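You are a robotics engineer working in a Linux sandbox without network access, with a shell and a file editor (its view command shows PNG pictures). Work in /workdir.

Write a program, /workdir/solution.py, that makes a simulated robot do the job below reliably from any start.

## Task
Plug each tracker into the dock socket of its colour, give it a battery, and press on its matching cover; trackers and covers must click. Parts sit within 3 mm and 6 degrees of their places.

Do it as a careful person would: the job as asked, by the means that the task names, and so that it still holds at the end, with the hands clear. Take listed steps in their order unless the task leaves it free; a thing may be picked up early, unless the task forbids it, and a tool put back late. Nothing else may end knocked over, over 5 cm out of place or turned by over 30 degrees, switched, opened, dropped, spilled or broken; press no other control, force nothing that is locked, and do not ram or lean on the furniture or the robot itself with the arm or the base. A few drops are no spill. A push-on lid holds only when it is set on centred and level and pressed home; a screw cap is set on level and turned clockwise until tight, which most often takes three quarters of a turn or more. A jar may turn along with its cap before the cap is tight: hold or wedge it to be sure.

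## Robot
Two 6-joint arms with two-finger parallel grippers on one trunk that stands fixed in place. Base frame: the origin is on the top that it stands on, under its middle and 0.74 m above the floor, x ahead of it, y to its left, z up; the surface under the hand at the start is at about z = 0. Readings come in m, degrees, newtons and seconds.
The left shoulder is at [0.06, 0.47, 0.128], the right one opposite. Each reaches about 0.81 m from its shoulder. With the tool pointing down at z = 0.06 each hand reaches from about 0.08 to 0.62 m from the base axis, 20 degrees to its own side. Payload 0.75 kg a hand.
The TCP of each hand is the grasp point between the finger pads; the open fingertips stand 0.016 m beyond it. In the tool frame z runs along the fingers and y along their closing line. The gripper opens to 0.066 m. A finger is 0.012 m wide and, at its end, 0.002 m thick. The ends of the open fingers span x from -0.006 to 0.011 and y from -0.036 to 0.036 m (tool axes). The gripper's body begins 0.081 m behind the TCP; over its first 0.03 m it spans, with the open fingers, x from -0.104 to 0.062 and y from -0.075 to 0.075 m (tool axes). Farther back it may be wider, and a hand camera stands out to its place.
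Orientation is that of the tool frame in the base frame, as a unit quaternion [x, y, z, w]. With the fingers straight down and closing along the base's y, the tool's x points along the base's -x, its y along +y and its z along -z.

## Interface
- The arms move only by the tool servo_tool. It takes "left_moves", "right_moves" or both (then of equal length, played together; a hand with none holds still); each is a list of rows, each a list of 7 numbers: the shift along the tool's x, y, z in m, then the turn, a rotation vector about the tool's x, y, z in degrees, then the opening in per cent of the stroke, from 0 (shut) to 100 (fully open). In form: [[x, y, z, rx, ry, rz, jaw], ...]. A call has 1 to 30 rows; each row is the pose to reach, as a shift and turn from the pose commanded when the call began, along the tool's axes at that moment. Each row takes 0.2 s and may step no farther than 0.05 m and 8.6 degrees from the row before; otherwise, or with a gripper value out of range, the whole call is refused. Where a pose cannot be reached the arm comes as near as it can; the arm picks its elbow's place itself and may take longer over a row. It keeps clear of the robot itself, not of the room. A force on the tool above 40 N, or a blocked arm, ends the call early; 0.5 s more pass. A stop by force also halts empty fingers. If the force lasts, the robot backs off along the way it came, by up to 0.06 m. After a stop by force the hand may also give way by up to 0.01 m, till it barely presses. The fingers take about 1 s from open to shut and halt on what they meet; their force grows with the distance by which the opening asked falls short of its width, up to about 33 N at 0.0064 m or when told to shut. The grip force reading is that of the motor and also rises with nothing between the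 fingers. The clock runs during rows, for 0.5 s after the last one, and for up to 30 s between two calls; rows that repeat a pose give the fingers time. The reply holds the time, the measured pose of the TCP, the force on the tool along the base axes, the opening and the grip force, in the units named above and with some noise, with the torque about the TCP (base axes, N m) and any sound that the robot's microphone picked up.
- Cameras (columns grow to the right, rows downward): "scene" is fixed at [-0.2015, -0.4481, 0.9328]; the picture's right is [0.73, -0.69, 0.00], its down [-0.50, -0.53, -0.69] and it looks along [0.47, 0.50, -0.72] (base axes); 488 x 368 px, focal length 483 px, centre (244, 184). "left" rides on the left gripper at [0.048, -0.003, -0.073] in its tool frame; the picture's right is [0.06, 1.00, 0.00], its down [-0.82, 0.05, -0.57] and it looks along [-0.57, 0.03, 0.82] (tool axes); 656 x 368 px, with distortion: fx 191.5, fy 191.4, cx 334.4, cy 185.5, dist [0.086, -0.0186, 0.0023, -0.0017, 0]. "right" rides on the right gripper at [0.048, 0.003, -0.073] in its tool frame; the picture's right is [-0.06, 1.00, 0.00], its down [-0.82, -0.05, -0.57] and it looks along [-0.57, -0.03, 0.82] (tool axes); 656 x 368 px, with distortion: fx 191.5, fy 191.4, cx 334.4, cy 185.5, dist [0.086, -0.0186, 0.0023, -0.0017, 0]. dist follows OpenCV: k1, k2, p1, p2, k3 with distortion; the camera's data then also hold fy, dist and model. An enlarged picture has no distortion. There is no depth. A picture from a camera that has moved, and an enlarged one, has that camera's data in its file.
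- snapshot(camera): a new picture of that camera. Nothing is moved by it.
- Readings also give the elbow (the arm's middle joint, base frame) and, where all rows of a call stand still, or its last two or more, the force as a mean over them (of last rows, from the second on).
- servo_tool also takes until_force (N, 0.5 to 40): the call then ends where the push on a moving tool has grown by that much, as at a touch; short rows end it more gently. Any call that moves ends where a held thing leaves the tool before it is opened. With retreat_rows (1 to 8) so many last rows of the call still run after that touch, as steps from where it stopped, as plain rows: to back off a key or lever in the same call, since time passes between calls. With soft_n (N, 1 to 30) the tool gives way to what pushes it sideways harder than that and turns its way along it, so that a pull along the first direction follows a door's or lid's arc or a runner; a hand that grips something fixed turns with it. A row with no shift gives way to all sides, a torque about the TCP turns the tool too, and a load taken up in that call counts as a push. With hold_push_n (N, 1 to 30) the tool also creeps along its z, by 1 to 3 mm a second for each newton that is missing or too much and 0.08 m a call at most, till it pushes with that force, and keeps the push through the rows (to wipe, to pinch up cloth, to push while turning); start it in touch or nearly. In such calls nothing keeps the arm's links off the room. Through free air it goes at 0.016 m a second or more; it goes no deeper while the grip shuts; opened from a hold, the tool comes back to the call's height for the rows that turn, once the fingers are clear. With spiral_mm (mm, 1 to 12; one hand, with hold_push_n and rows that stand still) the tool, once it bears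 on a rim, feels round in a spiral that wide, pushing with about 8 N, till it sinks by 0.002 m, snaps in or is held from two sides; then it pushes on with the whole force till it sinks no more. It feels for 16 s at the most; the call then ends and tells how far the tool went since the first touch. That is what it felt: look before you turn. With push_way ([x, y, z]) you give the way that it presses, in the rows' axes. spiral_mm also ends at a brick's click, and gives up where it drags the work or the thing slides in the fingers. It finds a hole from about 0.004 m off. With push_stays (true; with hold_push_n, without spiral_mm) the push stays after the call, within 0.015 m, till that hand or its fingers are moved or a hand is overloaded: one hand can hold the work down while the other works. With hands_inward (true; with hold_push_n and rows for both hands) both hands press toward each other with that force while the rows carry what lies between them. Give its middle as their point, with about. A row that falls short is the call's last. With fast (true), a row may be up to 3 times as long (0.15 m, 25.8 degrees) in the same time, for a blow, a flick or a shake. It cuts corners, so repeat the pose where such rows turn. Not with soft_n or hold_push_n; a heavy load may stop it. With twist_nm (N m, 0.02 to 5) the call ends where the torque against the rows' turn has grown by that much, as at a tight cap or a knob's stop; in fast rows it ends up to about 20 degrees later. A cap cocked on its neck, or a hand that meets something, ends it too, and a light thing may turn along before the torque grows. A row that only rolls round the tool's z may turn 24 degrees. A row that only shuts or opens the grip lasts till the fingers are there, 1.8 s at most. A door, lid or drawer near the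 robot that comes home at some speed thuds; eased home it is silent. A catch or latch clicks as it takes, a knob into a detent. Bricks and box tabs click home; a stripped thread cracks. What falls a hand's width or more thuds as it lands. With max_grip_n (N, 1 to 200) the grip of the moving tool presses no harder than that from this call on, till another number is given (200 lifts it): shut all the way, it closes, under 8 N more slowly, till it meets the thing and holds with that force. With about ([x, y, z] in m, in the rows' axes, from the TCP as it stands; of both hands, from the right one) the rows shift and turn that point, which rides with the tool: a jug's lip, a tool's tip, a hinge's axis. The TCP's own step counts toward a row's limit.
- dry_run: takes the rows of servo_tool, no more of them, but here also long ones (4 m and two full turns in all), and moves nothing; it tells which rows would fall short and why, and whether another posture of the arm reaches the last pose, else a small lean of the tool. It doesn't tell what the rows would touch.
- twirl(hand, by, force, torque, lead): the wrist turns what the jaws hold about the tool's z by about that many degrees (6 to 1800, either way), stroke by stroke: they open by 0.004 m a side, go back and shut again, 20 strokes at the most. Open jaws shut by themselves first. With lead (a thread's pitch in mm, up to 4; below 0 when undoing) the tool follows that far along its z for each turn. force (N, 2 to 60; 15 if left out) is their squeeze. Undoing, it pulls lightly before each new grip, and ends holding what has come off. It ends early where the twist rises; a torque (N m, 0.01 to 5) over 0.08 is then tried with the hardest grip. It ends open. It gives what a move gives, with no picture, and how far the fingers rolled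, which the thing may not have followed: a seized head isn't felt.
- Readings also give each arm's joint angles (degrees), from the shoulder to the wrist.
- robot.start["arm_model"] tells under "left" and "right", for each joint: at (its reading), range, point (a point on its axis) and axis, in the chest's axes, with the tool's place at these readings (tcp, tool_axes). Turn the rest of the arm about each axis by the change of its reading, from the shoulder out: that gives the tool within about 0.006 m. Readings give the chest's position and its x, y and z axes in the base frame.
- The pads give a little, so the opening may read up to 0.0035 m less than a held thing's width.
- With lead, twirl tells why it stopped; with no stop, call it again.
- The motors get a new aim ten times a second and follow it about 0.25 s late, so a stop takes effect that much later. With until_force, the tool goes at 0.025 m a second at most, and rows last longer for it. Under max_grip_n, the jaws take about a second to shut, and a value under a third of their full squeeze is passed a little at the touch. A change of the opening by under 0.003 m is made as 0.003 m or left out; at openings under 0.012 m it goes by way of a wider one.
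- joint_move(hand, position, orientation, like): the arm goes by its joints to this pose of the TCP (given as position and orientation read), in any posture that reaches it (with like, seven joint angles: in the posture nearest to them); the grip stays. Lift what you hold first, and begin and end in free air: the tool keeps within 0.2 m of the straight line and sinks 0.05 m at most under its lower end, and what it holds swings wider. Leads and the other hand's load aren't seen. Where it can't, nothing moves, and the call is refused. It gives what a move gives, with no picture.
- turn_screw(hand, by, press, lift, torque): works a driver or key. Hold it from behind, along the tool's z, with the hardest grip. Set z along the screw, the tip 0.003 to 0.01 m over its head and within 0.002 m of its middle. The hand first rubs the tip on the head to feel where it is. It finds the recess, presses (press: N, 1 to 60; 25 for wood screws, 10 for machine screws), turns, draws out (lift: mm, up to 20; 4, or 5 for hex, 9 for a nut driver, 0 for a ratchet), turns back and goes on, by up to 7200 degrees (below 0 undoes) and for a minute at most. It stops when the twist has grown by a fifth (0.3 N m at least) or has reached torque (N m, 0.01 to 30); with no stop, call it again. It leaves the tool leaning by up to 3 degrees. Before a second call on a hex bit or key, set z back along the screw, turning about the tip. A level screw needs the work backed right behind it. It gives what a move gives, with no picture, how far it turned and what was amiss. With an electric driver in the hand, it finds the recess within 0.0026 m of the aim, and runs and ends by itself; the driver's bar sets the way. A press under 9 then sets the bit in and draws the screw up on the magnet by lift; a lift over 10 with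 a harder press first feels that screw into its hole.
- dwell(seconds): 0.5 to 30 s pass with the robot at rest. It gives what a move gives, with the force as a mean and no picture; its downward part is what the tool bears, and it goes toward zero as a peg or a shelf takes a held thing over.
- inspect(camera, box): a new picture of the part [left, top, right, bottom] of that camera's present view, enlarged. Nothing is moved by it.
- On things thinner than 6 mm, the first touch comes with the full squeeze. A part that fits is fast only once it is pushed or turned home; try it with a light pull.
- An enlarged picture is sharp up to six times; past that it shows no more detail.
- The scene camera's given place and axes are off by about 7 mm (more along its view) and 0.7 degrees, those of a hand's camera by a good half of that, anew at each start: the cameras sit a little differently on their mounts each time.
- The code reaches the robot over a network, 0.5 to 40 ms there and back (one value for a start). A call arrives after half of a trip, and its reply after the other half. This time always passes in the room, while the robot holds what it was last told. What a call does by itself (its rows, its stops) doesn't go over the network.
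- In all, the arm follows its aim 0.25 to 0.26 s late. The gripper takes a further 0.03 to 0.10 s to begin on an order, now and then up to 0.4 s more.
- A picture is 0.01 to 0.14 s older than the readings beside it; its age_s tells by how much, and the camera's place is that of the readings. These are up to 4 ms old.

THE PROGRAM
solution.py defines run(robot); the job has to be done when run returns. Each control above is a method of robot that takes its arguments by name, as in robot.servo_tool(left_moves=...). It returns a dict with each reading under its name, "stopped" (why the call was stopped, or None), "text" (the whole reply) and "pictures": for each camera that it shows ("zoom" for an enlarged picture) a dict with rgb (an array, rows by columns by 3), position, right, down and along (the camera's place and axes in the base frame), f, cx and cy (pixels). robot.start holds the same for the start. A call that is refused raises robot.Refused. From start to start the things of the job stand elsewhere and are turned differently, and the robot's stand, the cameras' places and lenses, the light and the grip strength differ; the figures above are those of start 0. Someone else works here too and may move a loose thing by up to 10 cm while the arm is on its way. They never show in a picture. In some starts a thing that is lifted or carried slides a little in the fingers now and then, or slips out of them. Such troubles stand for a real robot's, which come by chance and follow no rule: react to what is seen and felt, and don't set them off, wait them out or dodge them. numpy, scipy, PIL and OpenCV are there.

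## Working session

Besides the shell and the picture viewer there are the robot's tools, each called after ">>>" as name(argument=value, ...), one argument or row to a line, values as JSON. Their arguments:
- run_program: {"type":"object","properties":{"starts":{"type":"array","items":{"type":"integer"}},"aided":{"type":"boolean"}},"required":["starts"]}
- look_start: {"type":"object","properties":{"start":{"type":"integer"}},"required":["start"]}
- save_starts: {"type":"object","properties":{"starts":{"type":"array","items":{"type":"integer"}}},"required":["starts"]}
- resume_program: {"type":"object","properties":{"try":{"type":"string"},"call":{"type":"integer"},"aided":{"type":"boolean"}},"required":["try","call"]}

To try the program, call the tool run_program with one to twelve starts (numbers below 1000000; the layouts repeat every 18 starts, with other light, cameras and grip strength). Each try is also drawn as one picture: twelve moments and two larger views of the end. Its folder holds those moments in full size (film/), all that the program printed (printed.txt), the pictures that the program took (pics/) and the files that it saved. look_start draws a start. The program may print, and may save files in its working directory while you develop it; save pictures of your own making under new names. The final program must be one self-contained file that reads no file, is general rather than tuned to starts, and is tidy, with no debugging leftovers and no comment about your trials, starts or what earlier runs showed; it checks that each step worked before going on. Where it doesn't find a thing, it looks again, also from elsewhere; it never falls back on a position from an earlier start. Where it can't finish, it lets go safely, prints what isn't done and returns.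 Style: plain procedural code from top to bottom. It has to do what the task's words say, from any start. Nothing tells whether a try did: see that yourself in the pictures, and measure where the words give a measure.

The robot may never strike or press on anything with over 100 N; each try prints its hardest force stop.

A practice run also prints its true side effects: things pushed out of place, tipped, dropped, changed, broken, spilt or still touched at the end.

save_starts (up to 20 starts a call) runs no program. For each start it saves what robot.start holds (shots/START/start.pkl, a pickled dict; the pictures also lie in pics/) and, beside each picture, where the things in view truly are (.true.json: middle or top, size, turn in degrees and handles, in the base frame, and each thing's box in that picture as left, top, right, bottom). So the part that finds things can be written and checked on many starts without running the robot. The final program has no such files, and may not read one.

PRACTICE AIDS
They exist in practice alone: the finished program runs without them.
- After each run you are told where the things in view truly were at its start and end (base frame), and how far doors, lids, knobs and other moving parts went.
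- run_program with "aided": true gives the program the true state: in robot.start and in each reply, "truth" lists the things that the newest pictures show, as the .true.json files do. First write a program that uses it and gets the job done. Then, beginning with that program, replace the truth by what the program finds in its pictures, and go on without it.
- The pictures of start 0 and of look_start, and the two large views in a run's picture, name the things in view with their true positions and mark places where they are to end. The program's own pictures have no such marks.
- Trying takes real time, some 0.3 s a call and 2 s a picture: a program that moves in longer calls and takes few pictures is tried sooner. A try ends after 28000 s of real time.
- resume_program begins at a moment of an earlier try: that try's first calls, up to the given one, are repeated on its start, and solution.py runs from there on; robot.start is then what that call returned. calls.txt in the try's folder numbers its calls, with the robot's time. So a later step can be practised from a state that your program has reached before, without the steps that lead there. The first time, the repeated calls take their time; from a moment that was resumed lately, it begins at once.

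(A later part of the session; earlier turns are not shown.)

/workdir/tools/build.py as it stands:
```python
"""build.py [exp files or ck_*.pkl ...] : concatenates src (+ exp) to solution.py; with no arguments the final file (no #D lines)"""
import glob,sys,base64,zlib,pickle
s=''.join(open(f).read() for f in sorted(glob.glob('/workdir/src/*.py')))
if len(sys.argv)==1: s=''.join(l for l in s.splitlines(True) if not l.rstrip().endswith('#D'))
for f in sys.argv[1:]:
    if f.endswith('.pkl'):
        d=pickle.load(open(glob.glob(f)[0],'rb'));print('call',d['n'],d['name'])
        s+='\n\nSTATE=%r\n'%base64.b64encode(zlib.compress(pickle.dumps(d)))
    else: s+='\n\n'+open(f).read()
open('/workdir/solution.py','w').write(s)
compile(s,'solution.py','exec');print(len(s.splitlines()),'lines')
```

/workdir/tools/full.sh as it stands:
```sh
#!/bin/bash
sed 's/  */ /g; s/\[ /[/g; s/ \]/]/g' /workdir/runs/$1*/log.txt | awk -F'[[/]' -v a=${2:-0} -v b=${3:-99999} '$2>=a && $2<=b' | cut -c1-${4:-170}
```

```bash
cd /workdir && grep -n "PICK cover" runs/031_start1014/log.txt | cut -c1-100; tools/full.sh 031_start1014 0 2000 135 | awk '/PICK cover green/{p=1} /PICK cover blue/{if(p)exit} p' | grep -v "settle\|lower\| down \|recognise\|tilted" | head -75
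```

```text
408:[769/130] PICK cover green right [0.4  0.01] (0, 0, 1) w 0.05 lean 10.0 cost 0.6
567:[1002/151] PICK cover orange left [0.08 0.22] (0, 0, 1) w 0.05 lean 0.0 cost 0.0
644:[1117/163] PICK cover blue left [0.11 0.13] (0, 0, 1) w 0.05 lean 0.0 cost 0.0
[769/130] PICK cover green right [0.4 0.01] (0, 0, 1) w 0.05 lean 10.0 cost 0.6
[788/133] close cov gr [404. 10. 0.] up(0, 0, 1) a0.84 r0.98 v1.00 m2417 ok [-0.1 0. 0.8 0.1 -0.2 0.]
[800/134] grip cov gr [405. 9. 38.] up(0, 0, 1) a0.86 r0.93 v0.86 m2011 ok [-1. -0.2 0.1 0.4 -0.5 -0.1] 0.0487
[800/134] deliver 0 [0.28 -0.09 0.06] 0.2
[804/135] grip cov gr [279. -91. 109.] up(0, 0, 1) a0.94 r0.99 v0.87 m2184 ok [0.1 0.1 0.5 -0.4 2.4 -0.1] 0.0487
[807/136] grip cov gr [282. -86. 82.] up(0, 0, 1) a0.93 r0.99 v0.86 m2176 ok [0.2 -0.1 -0.2 0.2 0.2 0.1] 0.0487
[807/136] seat [0.4 -0.2 -0.2 0.1 -0.1 0.] 0.96 313
[807/136] miss [-1.2 -3.1 -12.8] 0.7
[812/137] grip cov gr [282. -90. 68.] up(0, 0, 1) a0.93 r0.99 v0.86 m2117 ok [-0.1 -0. 0.1 -0. -0. 0.] 0.0487
[812/137] seat [0.2 -0.1 -0.1 0. 0. 0.] 0.87 237
[812/137] miss [-1.4 1.3 1.2] 0.4
[815/138] grip cov gr [282. -90. 69.] up(0, 0, 1) a0.93 r0.99 v0.86 m2129 ok [0.1 -0. -0.1 0.1 0.1 0.] 0.0487
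[815/138] seat [0.3 -0.1 -0.1 0. -0. 0.] 0.87 244
[815/138] miss [-1.4 1. 0.] 0.3
[827/138] stands at [0.4 -0.5 5.8 0.6 -0. 0.4]
[828/138] !! it sank and bears again, or is held from two 
[828/138] spiral [' tool went since the first touch: [-0.0005, 0.0013, -0.0013]']
[828/138] felt to [-0.5 0.3 4.6 -0.2 0.2 0.]
[833/139] grip cov gr [281. -89. 83.] up(0, 0, 1) a0.93 r0.99 v0.86 m2202 ok [-1.1 0.1 -0.4 -0.4 -5.3 -0.1] 0.0487
[833/139] seat [0.3 -0.2 -0.3 0.1 -0.1 0.] 0.96 326
[833/139] miss [-0.8 -0.1 -14.6] 5.0
[848/140] grip cov gr [281. -88. 69.] up(0, 0, 1) a0.88 r0.99 v0.86 m2054 ok [-0. 0.1 -0. -0.2 -0.1 -0.1] 0.0487
[848/140] seat [-0.1 -0.2 -0.2 0.1 -0.1 0.] 0.89 236
[848/140] miss [-1.4 -0.8 -0.4] 0.5
[859/141] grip cov gr [282. -89. 69.] up(0, 0, 1) a0.92 r0.99 v0.86 m2067 ok [0.4 -0.3 -0.4 0.5 0.4 0.4] 0.0487
[859/141] seat [0.4 -0. -0.2 0.1 -0.1 -0.] 0.95 223
[859/141] miss [-1.5 0.3 -0.2] 0.9
[869/141] stands at [-0.1 -0.5 5.8 0.2 0. 0.6]
[870/141] spiral [' tool went since the first touch: [-0.0001, 0.0014, -0.0029]']
[870/141] felt to [-0. 1.2 3.3 -0.1 -0.5 -2.1]
[875/142] grip cov gr [273. -85. 76.] up(0, 0, 1) a0.72 r0.99 v0.85 m2166 ok [-1.4 0.2 -0.5 -0.5 -7. -0.7] 0.0487
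[875/142] seat [0.2 -0.4 0.2 0.1 -0. 0.] 0.92 341
[875/142] miss [7.5 -4.3 -7.1] 7.5
[890/143] grip cov gr [281. -89. 69.] up(0, 0, 1) a0.94 r1.00 v0.85 m1980 ok [0.4 -0.1 -0.3 0.3 0.4 0.4] 0.0487
[890/143] seat [0.3 -0.2 -0.2 0. -0.1 0.] 0.98 210
[890/143] miss [-1. 0.1 0.2] 0.8
[901/144] grip cov gr [282. -90. 69.] up(0, 0, 1) a0.94 r0.99 v0.85 m1949 ok [-0. -0. 0. 0.1 -0. 0.] 0.0487
[901/144] seat [0.3 0.1 -0.3 0. -0.1 0.] 0.99 209
[901/144] miss [-1.4 1.1 -0.5] 0.5
[917/144] stands at [0.4 0.3 5.6 0.3 -0.2 -0.1]
[918/144] spiral [' tool went since the first touch: [-0.0008, 0.0003, -0.0049]']
[918/144] felt to [-0.2 0.8 0.6 0.1 -1.3 -0.6]
[919/145] grip cov gr [280. -89. 61.] up(0, 0, 1) a0.99 r0.99 v0.83 m1986 ok [-1.2 0.3 -1.6 -0.5 -9.8 -0.3] 0.0487
[919/145] entered? [-0.3 -0.2 2.3 -0.5 8.5 -0.3]
[924/146] grip cov gr [274. -87. 70.] up(0, 0, 1) a0.99 r0.99 v0.83 m1757 ok [-0.1 0.1 -0.1 -0.4 -0.6 -0.2] 0.0487
[924/146] seat [0.1 -0.2 0.1 -0.1 -0.1 -0.] 0.94 252
[924/146] miss [6. -2.5 -0.7] 1.8
[931/147] grip cov gr [281. -89. 67.] up(0, 0, 1) a0.86 r0.99 v0.83 m1601 ok [-0.2 -0.2 0.3 0.4 -0.5 0.1] 0.0487
[931/147] seat [0.1 -0.2 -0.3 0.1 -0.1 0.] 0.97 188
[931/147] miss [-1.2 0.3 1.3] 0.5
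[938/148] grip cov gr [281. -90. 69.] up(0, 0, 1) a0.87 r0.99 v0.83 m1632 ok [-0. -0. -0. 0.1 -0.1 0.] 0.0487
[938/148] seat [0.1 -0.3 -0.1 0.1 -0.1 -0.] 0.97 192
[938/148] miss [-1.3 0.8 0.3] 0.4
[948/148] stands at [-0.1 -0.3 5. 0.4 0.2 -0.2]
[949/148] !! it sank and bears again, or is held from two 
[949/148] spiral ['t tool went since the first touch: [-0.001, 0.0014, -0.0049]']
[949/148] felt to [-0.2 1.3 0.2 1.5 -2. 0.]
[950/149] grip cov gr [281. -89. 60.] up(0, 0, 1) a0.95 r0.99 v0.83 m1599 ok [0.2 0.2 -0.8 -0.6 -0.9 0.1] 0.0487
[950/149] entered? [0.7 0.3 1.2 0.9 -1. -0.3]
[952/149] press [0. 0. 0.1 0. 0. 0.] [-0.8 2.5 9.1] 3
[954/149] press [0. 0. -0.3 0.1 0. -0.1] [-0.6 1.2 16.9] 3
[956/149] press [0. 0. -0.4 0.2 0. -0.1] [-4.2 -3.6 19.8] 3
[958/149] press [-0.1 -0.1 -0.4 0.6 -0.2 -0.1] [-4.2 -4.7 23.7] 3
[960/149] press [-0.1 -0.2 -0.4 0.9 -0.5 -0.1] [-6.5 -5.4 29.3] 3
[962/149] press [-0.2 -0.2 -0.4 1.2 -0.7 -0.1] [-6.9 -7.4 37.] 3
[968/150] seated cov gr [279. -91. 59.] up(0, 0, 1) a0.93 r0.99 v1.00 m1285 ok [-0.9 -2.3 0.1 3.1 0.4 -0.]
[989/150] press [0. 0. -0.2 0.2 -0.2 0.] [-2.4 -0.1 21.2] 3
[991/150] press [0.1 -0.1 -0.4 0.6 -0.4 0.2] [-3.5 -2.5 26.1] 3
[993/150] press [-0.3 -0.3 -0.5 0.7 -0.7 0.2] [-6. -4.6 30.8] 3
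[995/150] press [-0.4 -0.3 -0.7 1.1 -0.9 0.2] [-5.8 -6.5 36.9] 3
[997/150] !! snap
[997/150] press [0.1 1.9 -3.1 1.5 -1.1 0.1] [-5.7 -3.6 34.3] 4
[1002/151] seated cov gr [280. -89. 59.] up(0, 0, 1) a1.00 r0.99 v1.00 m1269 ok [0.4 -0.1 0.4 -0.1 -0.2 0.2]
[1002/151] PICK cover orange left [0.08 0.22] (0, 0, 1) w 0.05 lean 0.0 cost 0.0
[1003/151] renewed [-0.7 -0.9 -8.1 0.1 0.3 -0.4] [-1.1 0.2 -10. -1.3 0.6 0.2]
```

```bash
cd /workdir && python3 tools/build.py && cp solution.py backup/final_032.py && rm -rf backup/src_032 && cp -r src backup/src_032 && md5sum solution.py && diff backup/final_030.py solution.py; grep -n "log(\|#D\|checkpoint\|mark(\|open(" solution.py; python3 -m pyflakes solution.py 2>&1 | head; python3 -c "
import importlib.util
s=importlib.util.spec_from_file_location('s','solution.py');m=importlib.util.module_from_spec(s);s.loader.exec_module(m);print('imports ok')"
```

```text
1672 lines
817a984e3ad21554c5aa884a90a964bb  solution.py
1201,1202c1201,1202
<     for hand, grasp in WORLD["failed"]:
<         cost[start, HANDS.index(hand)] += 2.0 * (np.abs(grasps - grasp).max((1, 2)) < 0.4)
---
>         for failed in [T for side, T in WORLD["failed"] if side == hand]:
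>             cost[i, h, g] += 2.0 * (np.abs(low - failed) < [0.4, 0.4, 0.4, 0.06]).all((1, 2))
1377,1380c1377,1379
<     best = weigh(view, part, guess, found, others, **options)
<     if best["agree"] < 0.75 or best["right"] < 0.9 or apart(best["T"], guess)[0] > 0.002:
<         best["merit"] *= 1.04
<         for angle, sag in itertools.product((0, -15, 15, -32, 32), (0.0, 0.005, 0.01)):
---
>     tries = [weigh(view, part, guess, found, others, **options)]
>     if tries[0]["agree"] < 0.75 or tries[0]["right"] < 0.9 or apart(tries[0]["T"], guess)[0] > 0.002:
>         for angle, slide in list(itertools.product((0, -15, 15, -32, 32), (0.0, 0.005, 0.01)))[1:]:
1382,1383c1381,1382
<             other = weigh(view, part, shifted(swung, -UP * sag), found, others, **options)
<             best = max(best, other, key=quality)
---
>             tries.append(weigh(view, part, shifted(swung, -UP * slide), found, others, **options))
>     best = max(tries, key=lambda trial: quality(trial) / (1 + 20 * apart(trial["T"], guess)[0]))
1497c1496
<     """Looks whether a part that was let go sits on its seat; takes the pose that it has."""
---
>     """Takes the pose of a part that was let go; tells whether it stands in its seat, and whether all the way down."""
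1505,1506c1504,1506
<     off = (best["T"] - target)[:3, 3]
<     return best["right"] > 0.7 and best["agree"] > 0.3 and length(off[:2]) < 0.0035 and off[2] < 0.002 and apart(best["T"], target)[1] < 6
---
>     off, angle = (best["T"] - target)[:3, 3], apart(best["T"], target)[1]
>     stands = best["agree"] > 0.3 and length(off[:2]) < 0.0035 and angle < 7
>     return stands, stands and best["right"] > 0.7 and off[2] < 0.002 and angle < 6
1567c1567
<         home = seated(robot, hand, part, target)
---
>         stands, home = seated(robot, hand, part, target)
1570c1570
<         if length((part["T"] - target)[:2, 3]) > 0.003 or apart(part["T"], target)[1] > 7:
---
>         if not stands:
1626a1627
>         lying = part["T"]
1634c1635
<             WORLD["failed"].append((move["hand"], move["grasp"]))
---
>             WORLD["failed"].append((move["hand"], (move["target"] if taken else lying) @ move["grasp"]))
354:    widths = [max(width * 0.62 ** k, final) for k in range(2 + int(np.log(max(width / final, 1)) / 0.47))]
791:    return np.exp(np.clip(np.median(np.log(rgb[:, 1:2] / rgb), axis=0) - [0.18, 0, 0.145], -0.12, 0.12))
python3.13: No module named pyflakes
imports ok
```

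>>> run_program(
  starts=[1022,1023,1024,1025,1026,1027,1028,1029,1030,1031,1032,1033],
)

```text
start 1022: the program ran to its end; ended at 1068 s after 1102 calls; force stops 3, the hardest at 40 N; side effects: none; picture: runs/032_start1022/film.png
truly, at the start (base frame, m): backup battery middle [0.421, -0.065, 0.016], turned -37.0 degrees; backup battery middle [0.441, -0.162, 0.016], turned 97.0 degrees; backup battery middle [0.406, -0.279, 0.016], turned 144.0 degrees; blue tracker middle [0.185, -0.009, 0.014], turned 119.0 degrees; blue tracker cover middle [0.385, 0.016, 0.013], turned 27.0 degrees; orange tracker middle [0.434, 0.252, 0.014], turned -148.0 degrees; orange tracker cover middle [0.15, 0.173, 0.013], turned 68.0 degrees; green tracker middle [0.427, 0.107, 0.014], turned -76.0 degrees; green tracker cover middle [0.239, 0.359, 0.013], turned -36.0 degrees; tracker holder middle [0.303, 0.15, 0.011], turned -95.0 degrees; battery holder middle [0.285, -0.35, 0.01], turned -90.0 degrees; leaflet middle [0.574, -0.05, 0.133], turned -90.0 degrees
truly, at the end (base frame, m): backup battery middle [0.285, -0.135, 0.062], turned 90.0 degrees; backup battery middle [0.285, 0.035, 0.062], turned 90.0 degrees; blue tracker middle [0.285, 0.035, 0.043], turned -90.0 degrees; blue tracker cover middle [0.285, 0.035, 0.071], turned -90.0 degrees; orange tracker middle [0.285, -0.05, 0.043], turned -90.0 degrees; orange tracker cover middle [0.285, -0.05, 0.071], turned 90.0 degrees; green tracker middle [0.285, -0.135, 0.043], turned -90.0 degrees; green tracker cover middle [0.285, -0.135, 0.071], turned 90.0 degrees; battery holder middle [0.285, -0.35, 0.01], turned -90.0 degrees; tracker holder middle [0.302, 0.15, 0.011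], turned -95.0 degrees
truly, parts that move: monitor arm turns from -25 (shut) to 20 (open) degrees: -0 at the start, -0 to -0 on the way, -0 at the end
All three trackers are plugged in, with battery and cover.

start 1023: the program ran to its end; ended at 1079 s after 1058 calls; force stops 0; side effects: none; picture: runs/032_start1023/film.png
truly, at the start (base frame, m): backup battery middle [0.468, -0.245, 0.016], turned -149.0 degrees; backup battery middle [0.428, -0.038, 0.016], turned -112.0 degrees; backup battery middle [0.281, -0.389, 0.016], turned -162.0 degrees; blue tracker middle [0.294, 0.369, 0.014], turned 158.0 degrees; blue tracker cover middle [0.511, 0.345, 0.013], turned 25.0 degrees; orange tracker middle [0.421, 0.04, 0.014], turned 165.0 degrees; orange tracker cover middle [0.375, 0.399, 0.013], turned 113.0 degrees; green tracker middle [0.192, 0.39, 0.014], turned -121.0 degrees; green tracker cover middle [0.148, 0.26, 0.013], turned 74.0 degrees; tracker holder middle [0.335, 0.235, 0.011], turned -90.0 degrees; leaflet middle [0.611, -0.083, 0.133], turned -90.0 degrees; battery holder middle [0.335, -0.3, 0.01], turned -90.0 degrees
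truly, at the end (base frame, m): backup battery middle [0.335, 0.0, 0.062], turned 90.0 degrees; backup battery middle [0.335, 0.085, 0.062], turned 89.0 degrees; blue tracker middle [0.335, 0.085, 0.043], turned -90.0 degrees; blue tracker cover middle [0.335, 0.085, 0.071], turned -90.0 degrees; orange tracker middle [0.335, 0.0, 0.043], turned -90.0 degrees; orange tracker cover middle [0.335, 0.0, 0.071], turned -90.0 degrees; green tracker middle [0.335, -0.085, 0.043], turned -90.0 degrees; green tracker cover middle [0.335, -0.085, 0.071], turned -90.0 degrees; battery holder middle [0.335, -0.3, 0.01], turned -90.0 degrees; tracker holder middle [0.335, 0.235, 0.011], turned -90.0 degrees
All three trackers are plugged in, with battery and cover.

start 1024: the program ran to its end; ended at 1049 s after 1016 calls; force stops 0; side effects: none; picture: runs/032_start1024/film.png
truly, at the start (base frame, m): backup battery middle [0.146, -0.111, 0.016], turned -144.0 degrees; backup battery middle [0.335, -0.214, 0.016], turned 139.0 degrees; backup battery middle [0.421, -0.434, 0.016], turned 145.0 degrees; blue tracker middle [0.215, 0.349, 0.014], turned -6.0 degrees; blue tracker cover middle [0.47, 0.382, 0.013], turned -20.0 degrees; orange tracker middle [0.375, -0.087, 0.014], turned -155.0 degrees; orange tracker cover middle [0.305, 0.438, 0.013], turned 61.0 degrees; green tracker middle [0.357, 0.136, 0.014], turned 172.0 degrees; green tracker cover middle [0.188, 0.072, 0.013], turned 66.0 degrees; tracker holder middle [0.321, 0.203, 0.011], turned -91.0 degrees; leaflet middle [0.574, -0.05, 0.133], turned -90.0 degrees; battery holder middle [0.285, -0.35, 0.01], turned -90.0 degrees
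truly, at the end (base frame, m): blue tracker middle [0.285, 0.035, 0.043], turned -90.0 degrees; blue tracker cover middle [0.285, 0.035, 0.071], turned 90.0 degrees; orange tracker middle [0.285, -0.05, 0.043], turned -90.0 degrees; orange tracker cover middle [0.285, -0.05, 0.071], turned -90.0 degrees; green tracker middle [0.285, -0.135, 0.043], turned -90.0 degrees; green tracker cover middle [0.285, -0.135, 0.071], turned -90.0 degrees; battery holder middle [0.285, -0.35, 0.01], turned -90.0 degrees; tracker holder middle [0.321, 0.203, 0.011], turned -91.0 degrees
truly, parts that move: ticket machine cover turns from 0 (shut) to 105 (open) degrees: -0 at the start, -0 to -0 on the way, -0 at the end
All three trackers are plugged in, with battery and cover.

start 1025: the program ran to its end; ended at 1024 s after 995 calls; force stops 0; side effects: none; picture: runs/032_start1025/film.png
truly, at the start (base frame, m): backup battery middle [0.348, -0.247, 0.016], turned 81.0 degrees; backup battery middle [0.186, -0.277, 0.016], turned 137.0 degrees; backup battery middle [0.212, -0.23, 0.016], turned -171.0 degrees; blue tracker middle [0.115, 0.113, 0.014], turned 123.0 degrees; blue tracker cover middle [0.436, 0.335, 0.013], turned 35.0 degrees; orange tracker middle [0.162, 0.26, 0.014], turned -105.0 degrees; orange tracker cover middle [0.363, 0.086, 0.013], turned -81.0 degrees; green tracker middle [0.173, -0.089, 0.014], turned -121.0 degrees; green tracker cover middle [0.082, 0.3, 0.013], turned 123.0 degrees; leaflet middle [0.526, 0.017, 0.133], turned -81.0 degrees; tracker holder middle [0.23, 0.176, 0.011], turned -92.0 degrees; battery holder middle [0.285, -0.35, 0.01], turned -90.0 degrees
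truly, at the end (base frame, m): backup battery middle [0.285, -0.135, 0.062], turned -90.0 degrees; backup battery middle [0.285, -0.05, 0.062], turned 89.0 degrees; blue tracker middle [0.285, 0.035, 0.043], turned -90.0 degrees; blue tracker cover middle [0.285, 0.035, 0.071], turned -90.0 degrees; orange tracker middle [0.285, -0.05, 0.043], turned -91.0 degrees; orange tracker cover middle [0.285, -0.05, 0.071], turned 89.0 degrees; green tracker middle [0.285, -0.135, 0.043], turned -90.0 degrees; green tracker cover middle [0.285, -0.135, 0.071], turned -90.0 degrees; battery holder middle [0.285, -0.35, 0.01], turned -90.0 degrees; tracker holder middle [0.23, 0.176, 0.011], turned -92.0 degrees
truly, parts that move: desk phone hold key slides from 0 (shut) to 2 (open) mm: -0 at the start, -0 to -0 on the way, -0 at the end
All three trackers are plugged in, with battery and cover.

start 1026: the program ran to its end; ended at 1076 s after 1106 calls; force stops 2, the hardest at 40 N; side effects: none; picture: runs/032_start1026/film.png
truly, at the start (base frame, m): backup battery middle [0.123, -0.024, 0.016], turned 138.0 degrees; backup battery middle [0.249, 0.08, 0.016], turned -56.0 degrees; backup battery middle [0.483, -0.245, 0.016], turned -105.0 degrees; blue tracker middle [0.205, 0.171, 0.014], turned -24.0 degrees; blue tracker cover middle [0.332, 0.531, 0.013], turned 31.0 degrees; orange tracker middle [0.425, 0.485, 0.014], turned 156.0 degrees; orange tracker cover middle [0.556, 0.308, 0.013], turned 81.0 degrees; green tracker middle [0.186, 0.358, 0.014], turned -170.0 degrees; green tracker cover middle [0.283, 0.465, 0.013], turned 12.0 degrees; tracker holder middle [0.335, 0.285, 0.011], turned -90.0 degrees; battery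 holder middle [0.335, -0.25, 0.01], turned -90.0 degrees
truly, at the end (base frame, m): backup battery middle [0.335, 0.135, 0.062], turned 90.0 degrees; backup battery middle [0.335, 0.05, 0.062], turned -90.0 degrees; blue tracker middle [0.335, 0.135, 0.043], turned -90.0 degrees; blue tracker cover middle [0.335, 0.135, 0.071], turned -90.0 degrees; orange tracker middle [0.335, 0.05, 0.043], turned -90.0 degrees; orange tracker cover middle [0.335, 0.05, 0.071], turned -90.0 degrees; green tracker middle [0.335, -0.035, 0.043], turned -90.0 degrees; green tracker cover middle [0.335, -0.035, 0.071], turned 89.0 degrees; tracker holder middle [0.335, 0.285, 0.011], turned -90.0 degrees; battery holder middle [0.335, -0.25, 0.01], turned -90.0 degrees
truly, parts that move: monitor arm turns from -25 (shut) to 20 (open) degrees: -0 at the start, -0 to -0 on the way, -0 at the end
All three trackers are plugged in, with battery and cover.

start 1027: the program ran to its end; ended at 1004 s after 1003 calls; force stops 0; side effects: none; picture: runs/032_start1027/film.png
truly, at the start (base frame, m): backup battery middle [0.18, -0.295, 0.016], turned -22.0 degrees; backup battery middle [0.119, -0.079, 0.016], turned 164.0 degrees; backup battery middle [0.242, -0.426, 0.016], turned 80.0 degrees; blue tracker middle [0.479, 0.148, 0.014], turned -99.0 degrees; blue tracker cover middle [0.476, 0.216, 0.013], turned -28.0 degrees; orange tracker middle [0.194, 0.111, 0.014], turned -122.0 degrees; orange tracker cover middle [0.392, 0.284, 0.013], turned -113.0 degrees; green tracker middle [0.185, -0.116, 0.014], turned -33.0 degrees; green tracker cover middle [0.186, 0.241, 0.013], turned -81.0 degrees; tracker holder middle [0.325, 0.177,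 0.011], turned -89.0 degrees; battery holder middle [0.335, -0.35, 0.01], turned -90.0 degrees; leaflet middle [0.596, -0.131, 0.133], turned -86.0 degrees
truly, at the end (base frame, m): blue tracker middle [0.335, 0.035, 0.043], turned -90.0 degrees; blue tracker cover middle [0.335, 0.035, 0.071], turned 90.0 degrees; orange tracker middle [0.335, -0.05, 0.043], turned -90.0 degrees; orange tracker cover middle [0.335, -0.05, 0.071], turned 89.0 degrees; green tracker middle [0.335, -0.135, 0.043], turned -90.0 degrees; green tracker cover middle [0.335, -0.135, 0.071], turned 90.0 degrees; battery holder middle [0.335, -0.35, 0.01], turned -90.0 degrees; tracker holder middle [0.325, 0.177, 0.011], turned -89.0 degrees
truly, parts that move: ticket machine cover turns from 0 (shut) to 105 (open) degrees: -0 at the start, -0 to -0 on the way, -0 at the end
All three trackers are plugged in, with battery and cover.

start 1028: the program ran to its end; ended at 1124 s after 1151 calls; force stops 1, the hardest at 47 N; side effects: none; picture: runs/032_start1028/film.png
truly, at the start (base frame, m): backup battery middle [0.33, -0.227, 0.016], turned 173.0 degrees; backup battery middle [0.202, 0.008, 0.016], turned -134.0 degrees; backup battery middle [0.269, -0.01, 0.016], turned 53.0 degrees; blue tracker middle [0.519, 0.319, 0.014], turned -122.0 degrees; blue tracker cover middle [0.197, 0.326, 0.013], turned -86.0 degrees; orange tracker middle [0.261, 0.146, 0.014], turned 55.0 degrees; orange tracker cover middle [0.396, 0.448, 0.013], turned -49.0 degrees; green tracker middle [0.175, 0.127, 0.014], turned 63.0 degrees; green tracker cover middle [0.222, 0.43, 0.013], turned 43.0 degrees; tracker holder middle [0.391, 0.245, 0.011], turned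 -87.0 degrees; leaflet middle [0.586, -0.102, 0.133], turned -100.0 degrees; battery holder middle [0.335, -0.3, 0.01], turned -90.0 degrees
truly, at the end (base frame, m): backup battery middle [0.335, 0.085, 0.062], turned 90.0 degrees; blue tracker middle [0.335, 0.085, 0.043], turned -90.0 degrees; blue tracker cover middle [0.335, 0.085, 0.071], turned 90.0 degrees; orange tracker middle [0.335, 0.0, 0.043], turned -89.0 degrees; orange tracker cover middle [0.335, 0.0, 0.071], turned 90.0 degrees; green tracker middle [0.335, -0.085, 0.043], turned -90.0 degrees; green tracker cover middle [0.335, -0.085, 0.071], turned -90.0 degrees; battery holder middle [0.335, -0.3, 0.01], turned -90.0 degrees; tracker holder middle [0.391, 0.245, 0.011], turned -87.0 degrees
All three trackers are plugged in, with battery and cover.

start 1029: the program ran to its end; ended at 1107 s after 1101 calls; force stops 1, the hardest at 40 N; side effects: none; picture: runs/032_start1029/film.png
truly, at the start (base frame, m): backup battery middle [0.418, -0.147, 0.016], turned 156.0 degrees; backup battery middle [0.162, 0.001, 0.016], turned -142.0 degrees; backup battery middle [0.249, -0.203, 0.016], turned 47.0 degrees; blue tracker middle [0.42, 0.16, 0.014], turned -59.0 degrees; blue tracker cover middle [0.437, 0.345, 0.013], turned -159.0 degrees; orange tracker middle [0.398, -0.041, 0.014], turned -107.0 degrees; orange tracker cover middle [0.209, 0.043, 0.013], turned -94.0 degrees; green tracker middle [0.211, 0.146, 0.014], turned -147.0 degrees; green tracker cover middle [0.076, 0.26, 0.013], turned -92.0 degrees; tracker holder middle [0.285, 0.235, 0.011], turned -90.0 degrees; leaflet middle [0.581, 0.01, 0.133], turned -91.0 degrees; battery holder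 middle [0.285, -0.3, 0.01], turned -90.0 degrees
truly, at the end (base frame, m): backup battery middle [0.285, -0.085, 0.062], turned -90.0 degrees; blue tracker middle [0.285, 0.085, 0.043], turned -91.0 degrees; blue tracker cover middle [0.285, 0.085, 0.071], turned 89.0 degrees; orange tracker middle [0.285, 0.0, 0.043], turned -90.0 degrees; orange tracker cover middle [0.285, 0.0, 0.071], turned 90.0 degrees; green tracker middle [0.285, -0.085, 0.043], turned -90.0 degrees; green tracker cover middle [0.285, -0.085, 0.071], turned 90.0 degrees; battery holder middle [0.285, -0.3, 0.01], turned -90.0 degrees; tracker holder middle [0.285, 0.235, 0.011], turned -90.0 degrees
All three trackers are plugged in, with battery and cover.

start 1030: the program ran to its end; ended at 1095 s after 1129 calls; force stops 1, the hardest at 40 N; side effects: none; picture: runs/032_start1030/film.png
truly, at the start (base frame, m): backup battery middle [0.426, -0.119, 0.016], turned -91.0 degrees; backup battery middle [0.136, -0.101, 0.016], turned -39.0 degrees; backup battery middle [0.457, 0.062, 0.016], turned -43.0 degrees; blue tracker middle [0.232, -0.036, 0.014], turned -75.0 degrees; blue tracker cover middle [0.413, 0.128, 0.013], turned 174.0 degrees; orange tracker middle [0.277, 0.448, 0.014], turned -60.0 degrees; orange tracker cover middle [0.448, 0.202, 0.013], turned 39.0 degrees; green tracker middle [0.493, 0.306, 0.014], turned -174.0 degrees; green tracker cover middle [0.167, 0.154, 0.013], turned -134.0 degrees; tracker holder middle [0.335, 0.285, 0.011], turned -90.0 degrees; leaflet middle [0.604, 0.037, 0.133], turned -86.0 degrees; battery holder middle [0.335, -0.25, 0.01], turned -90.0 degrees
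truly, at the end (base frame, m): backup battery middle [0.335, 0.135, 0.062], turned 91.0 degrees; backup battery middle [0.335, 0.05, 0.062], turned -90.0 degrees; blue tracker middle [0.335, 0.135, 0.043], turned -90.0 degrees; blue tracker cover middle [0.335, 0.135, 0.071], turned 90.0 degrees; orange tracker middle [0.335, 0.05, 0.043], turned -90.0 degrees; orange tracker cover middle [0.335, 0.05, 0.071], turned -90.0 degrees; green tracker middle [0.335, -0.035, 0.043], turned -90.0 degrees; green tracker cover middle [0.335, -0.035, 0.071], turned 90.0 degrees; tracker holder middle [0.335, 0.285, 0.011], turned -90.0 degrees; battery holder middle [0.335, -0.25, 0.01], turned -90.0 degrees
All three trackers are plugged in, with battery and cover.

start 1031: the program ran to its end; ended at 918 s after 949 calls; force stops 0; side effects: none; picture: runs/032_start1031/film.png
truly, at the start (base frame, m): backup battery middle [0.137, -0.335, 0.016], turned 111.0 degrees; backup battery middle [0.318, -0.187, 0.016], turned 129.0 degrees; backup battery middle [0.281, -0.143, 0.016], turned 152.0 degrees; blue tracker middle [0.392, 0.401, 0.014], turned 80.0 degrees; blue tracker cover middle [0.281, 0.36, 0.013], turned 24.0 degrees; orange tracker middle [0.433, 0.1, 0.014], turned 32.0 degrees; orange tracker cover middle [0.483, 0.206, 0.013], turned -126.0 degrees; green tracker middle [0.438, -0.033, 0.014], turned -165.0 degrees; green tracker cover middle [0.149, 0.01, 0.013], turned 6.0 degrees; tracker holder middle [0.335, 0.235, 0.011], turned -90.0 degrees; battery holder middle [0.335, -0.3, 0.01], turned -90.0 degrees; leaflet middle [0.63, 0.042, 0.133], turned -89.0 degrees
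truly, at the end (base frame, m): backup battery middle [0.335, -0.085, 0.062], turned -90.0 degrees; backup battery middle [0.335, 0.0, 0.062], turned -90.0 degrees; blue tracker middle [0.335, 0.085, 0.043], turned -90.0 degrees; blue tracker cover middle [0.335, 0.085, 0.071], turned -90.0 degrees; orange tracker middle [0.335, 0.0, 0.043], turned -90.0 degrees; orange tracker cover middle [0.335, 0.0, 0.071], turned -91.0 degrees; green tracker middle [0.335, -0.085, 0.043], turned -90.0 degrees; green tracker cover middle [0.335, -0.085, 0.071], turned -90.0 degrees; battery holder middle [0.335, -0.3, 0.01], turned -90.0 degrees; tracker holder middle [0.335, 0.235, 0.011], turned -90.0 degrees
All three trackers are plugged in, with battery and cover.

start 1032: the program ran to its end; ended at 1337 s after 1343 calls; force stops 1, the hardest at 40 N; side effects: none; picture: runs/032_start1032/film.png
truly, at the start (base frame, m): backup battery middle [0.405, -0.237, 0.016], turned -149.0 degrees; backup battery middle [0.327, -0.211, 0.016], turned -178.0 degrees; backup battery middle [0.203, -0.15, 0.016], turned 141.0 degrees; blue tracker middle [0.18, -0.017, 0.014], turned 18.0 degrees; blue tracker cover middle [0.118, 0.129, 0.013], turned -123.0 degrees; orange tracker middle [0.431, 0.324, 0.014], turned -157.0 degrees; orange tracker cover middle [0.079, 0.227, 0.013], turned -113.0 degrees; green tracker middle [0.366, 0.375, 0.014], turned -101.0 degrees; green tracker cover middle [0.408, 0.014, 0.013], turned 149.0 degrees; tracker holder middle [0.285, 0.235, 0.011], turned -90.0 degrees; leaflet middle [0.569, 0.023, 0.133], turned -91.0 degrees; battery holder middle [0.285, -0.3, 0.01], turned -90.0 degrees
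truly, at the end (base frame, m): backup battery middle [0.285, -0.085, 0.062], turned 90.0 degrees; backup battery middle [0.285, 0.085, 0.062], turned 90.0 degrees; blue tracker middle [0.285, 0.085, 0.043], turned -90.0 degrees; blue tracker cover middle [0.285, 0.085, 0.071], turned 91.0 degrees; orange tracker middle [0.285, 0.0, 0.043], turned -90.0 degrees; orange tracker cover middle [0.285, 0.0, 0.071], turned 90.0 degrees; green tracker middle [0.285, -0.085, 0.043], turned -90.0 degrees; green tracker cover middle [0.285, -0.085, 0.071], turned -90.0 degrees; battery holder middle [0.285, -0.3, 0.01], turned -90.0 degrees; tracker holder middle [0.285, 0.235, 0.011], turned -90.0 degrees
All three trackers are plugged in, with battery and cover.

start 1033: the program ran to its end; ended at 947 s after 989 calls; force stops 1, the hardest at 40 N; side effects: none; picture: runs/032_start1033/film.png
truly, at the start (base frame, m): backup battery middle [0.478, -0.311, 0.016], turned -173.0 degrees; backup battery middle [0.408, -0.293, 0.016], turned -124.0 degrees; backup battery middle [0.339, -0.219, 0.016], turned 85.0 degrees; blue tracker middle [0.423, 0.349, 0.014], turned -76.0 degrees; blue tracker cover middle [0.28, 0.43, 0.013], turned -112.0 degrees; orange tracker middle [0.409, 0.052, 0.014], turned 109.0 degrees; orange tracker cover middle [0.356, 0.306, 0.013], turned -75.0 degrees; green tracker middle [0.204, 0.38, 0.014], turned 65.0 degrees; green tracker cover middle [0.56, 0.256, 0.013], turned -3.0 degrees; tracker holder middle [0.285, 0.185, 0.011], turned -90.0 degrees; leaflet middle [0.553, -0.037, 0.133], turned -90.0 degrees; battery holder middle [0.285, -0.35, 0.01], turned -90.0 degrees
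truly, at the end (base frame, m): backup battery middle [0.285, -0.135, 0.062], turned -90.0 degrees; blue tracker middle [0.285, 0.035, 0.043], turned -90.0 degrees; blue tracker cover middle [0.285, 0.035, 0.071], turned 90.0 degrees; orange tracker middle [0.285, -0.05, 0.043], turned -90.0 degrees; orange tracker cover middle [0.285, -0.05, 0.071], turned -90.0 degrees; green tracker middle [0.285, -0.135, 0.043], turned -90.0 degrees; green tracker cover middle [0.285, -0.135, 0.071], turned -90.0 degrees; battery holder middle [0.285, -0.35, 0.01], turned -90.0 degrees; tracker holder middle [0.285, 0.185, 0.011], turned -90.0 degrees
truly, parts that move: ticket machine cover turns from 0 (shut) to 105 (open) degrees: -0 at the start, -0 to -0 on the way, -0 at the end; monitor arm turns from -25 (shut) to 20 (open) degrees: -0 at the start, -0 to -0 on the way, -0 at the end
All three trackers are plugged in, with battery and cover.
```

```bash
cd /workdir && cat tools/chk.py; cat > tools/chk2.py <<'EOF'
"""the first picture of each carried cover over its tracker"""
import glob,cv2,sys,numpy as np
def sheet(runs,out,first):
    S=[]
    for r in runs:
        d=f'/workdir/runs/032_start{r}';T=[]
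        for f in sorted(glob.glob(d+'/pics/*_zoom.png'),key=lambda f:int(f.split('/')[-1].split('_')[0]))[first:]:
            t=cv2.resize(cv2.imread(f),(94,58),interpolation=cv2.INTER_AREA);cv2.putText(t,f.split('/')[-1].split('_')[0],(1,9),0,.32,(0,255,255),1);T.append(t)
        h=T[0]*0;cv2.putText(h,str(r),(4,38),0,.9,(255,255,255),2);T=[h]+T
        T+=[T[0]*0]*(-len(T)%17)
        S+=[np.hstack(T[k:k+17]) for k in range(0,len(T),17)]
    cv2.imwrite(out,np.vstack(S))
for k in range(6): sheet([1022+2*k,1023+2*k],f'/workdir/view/s{k}.png',38)
EOF
python3 tools/chk2.py; python3 -c "
import cv2
for k in range(6): print(cv2.imread(f'view/s{k}.png').shape)"
```

```text
exec(open('/workdir/tools/dev.py').read());load(globals())
rows=[]
for d in sorted(glob.glob('/workdir/runs/030_*')):
    last={}
    for f in sorted(glob.glob(d+'/pics/*_zoom.png'),key=lambda f:int(f.split('/')[-1].split('_')[0]))[60:]:
        im=cv2.imread(f);im=cv2.resize(im,None,fx=.5,fy=.5,interpolation=cv2.INTER_AREA);rgb=im[...,::-1].astype(np.float32)
        n,lab,st,mid=cv2.connectedComponentsWithStats((likeness(rgb,'yellow')>0.5).astype(np.uint8))
        if n<2: continue
        k=1+st[1:,4].argmax()
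        if st[k,4]<500: continue
        r=int(np.sqrt(st[k,4])*1.9);crop=cv2.getRectSubPix(im,(2*r,2*r),tuple(map(float,mid[k])));c=crop[...,::-1].astype(np.float32)
        sh={col:float((likeness(c,col)>0.5).mean()) for col in COLOURS};col=max(sh,key=sh.get)
        if sh[col]>0.25: last[col]=(f,crop)
    tiles=[]
    for col in COLOURS:
        t=cv2.resize(last[col][1],(140,140)) if col in last else np.zeros((140,140,3),np.uint8)
        cv2.putText(t,d[-4:]+' '+(last[col][0].split('/')[-1].split('_')[0] if col in last else ''),(2,12),0,.42,(255,255,255),1);tiles.append(t)
    rows.append(np.hstack(tiles))
cv2.imwrite('/workdir/view/a.png',np.vstack([np.hstack(rows[k:k+3]) for k in range(0,12,3)]))
(986, 1598, 3)
(928, 1598, 3)
(986, 1598, 3)
(986, 1598, 3)
(928, 1598, 3)
(986, 1598, 3)
```

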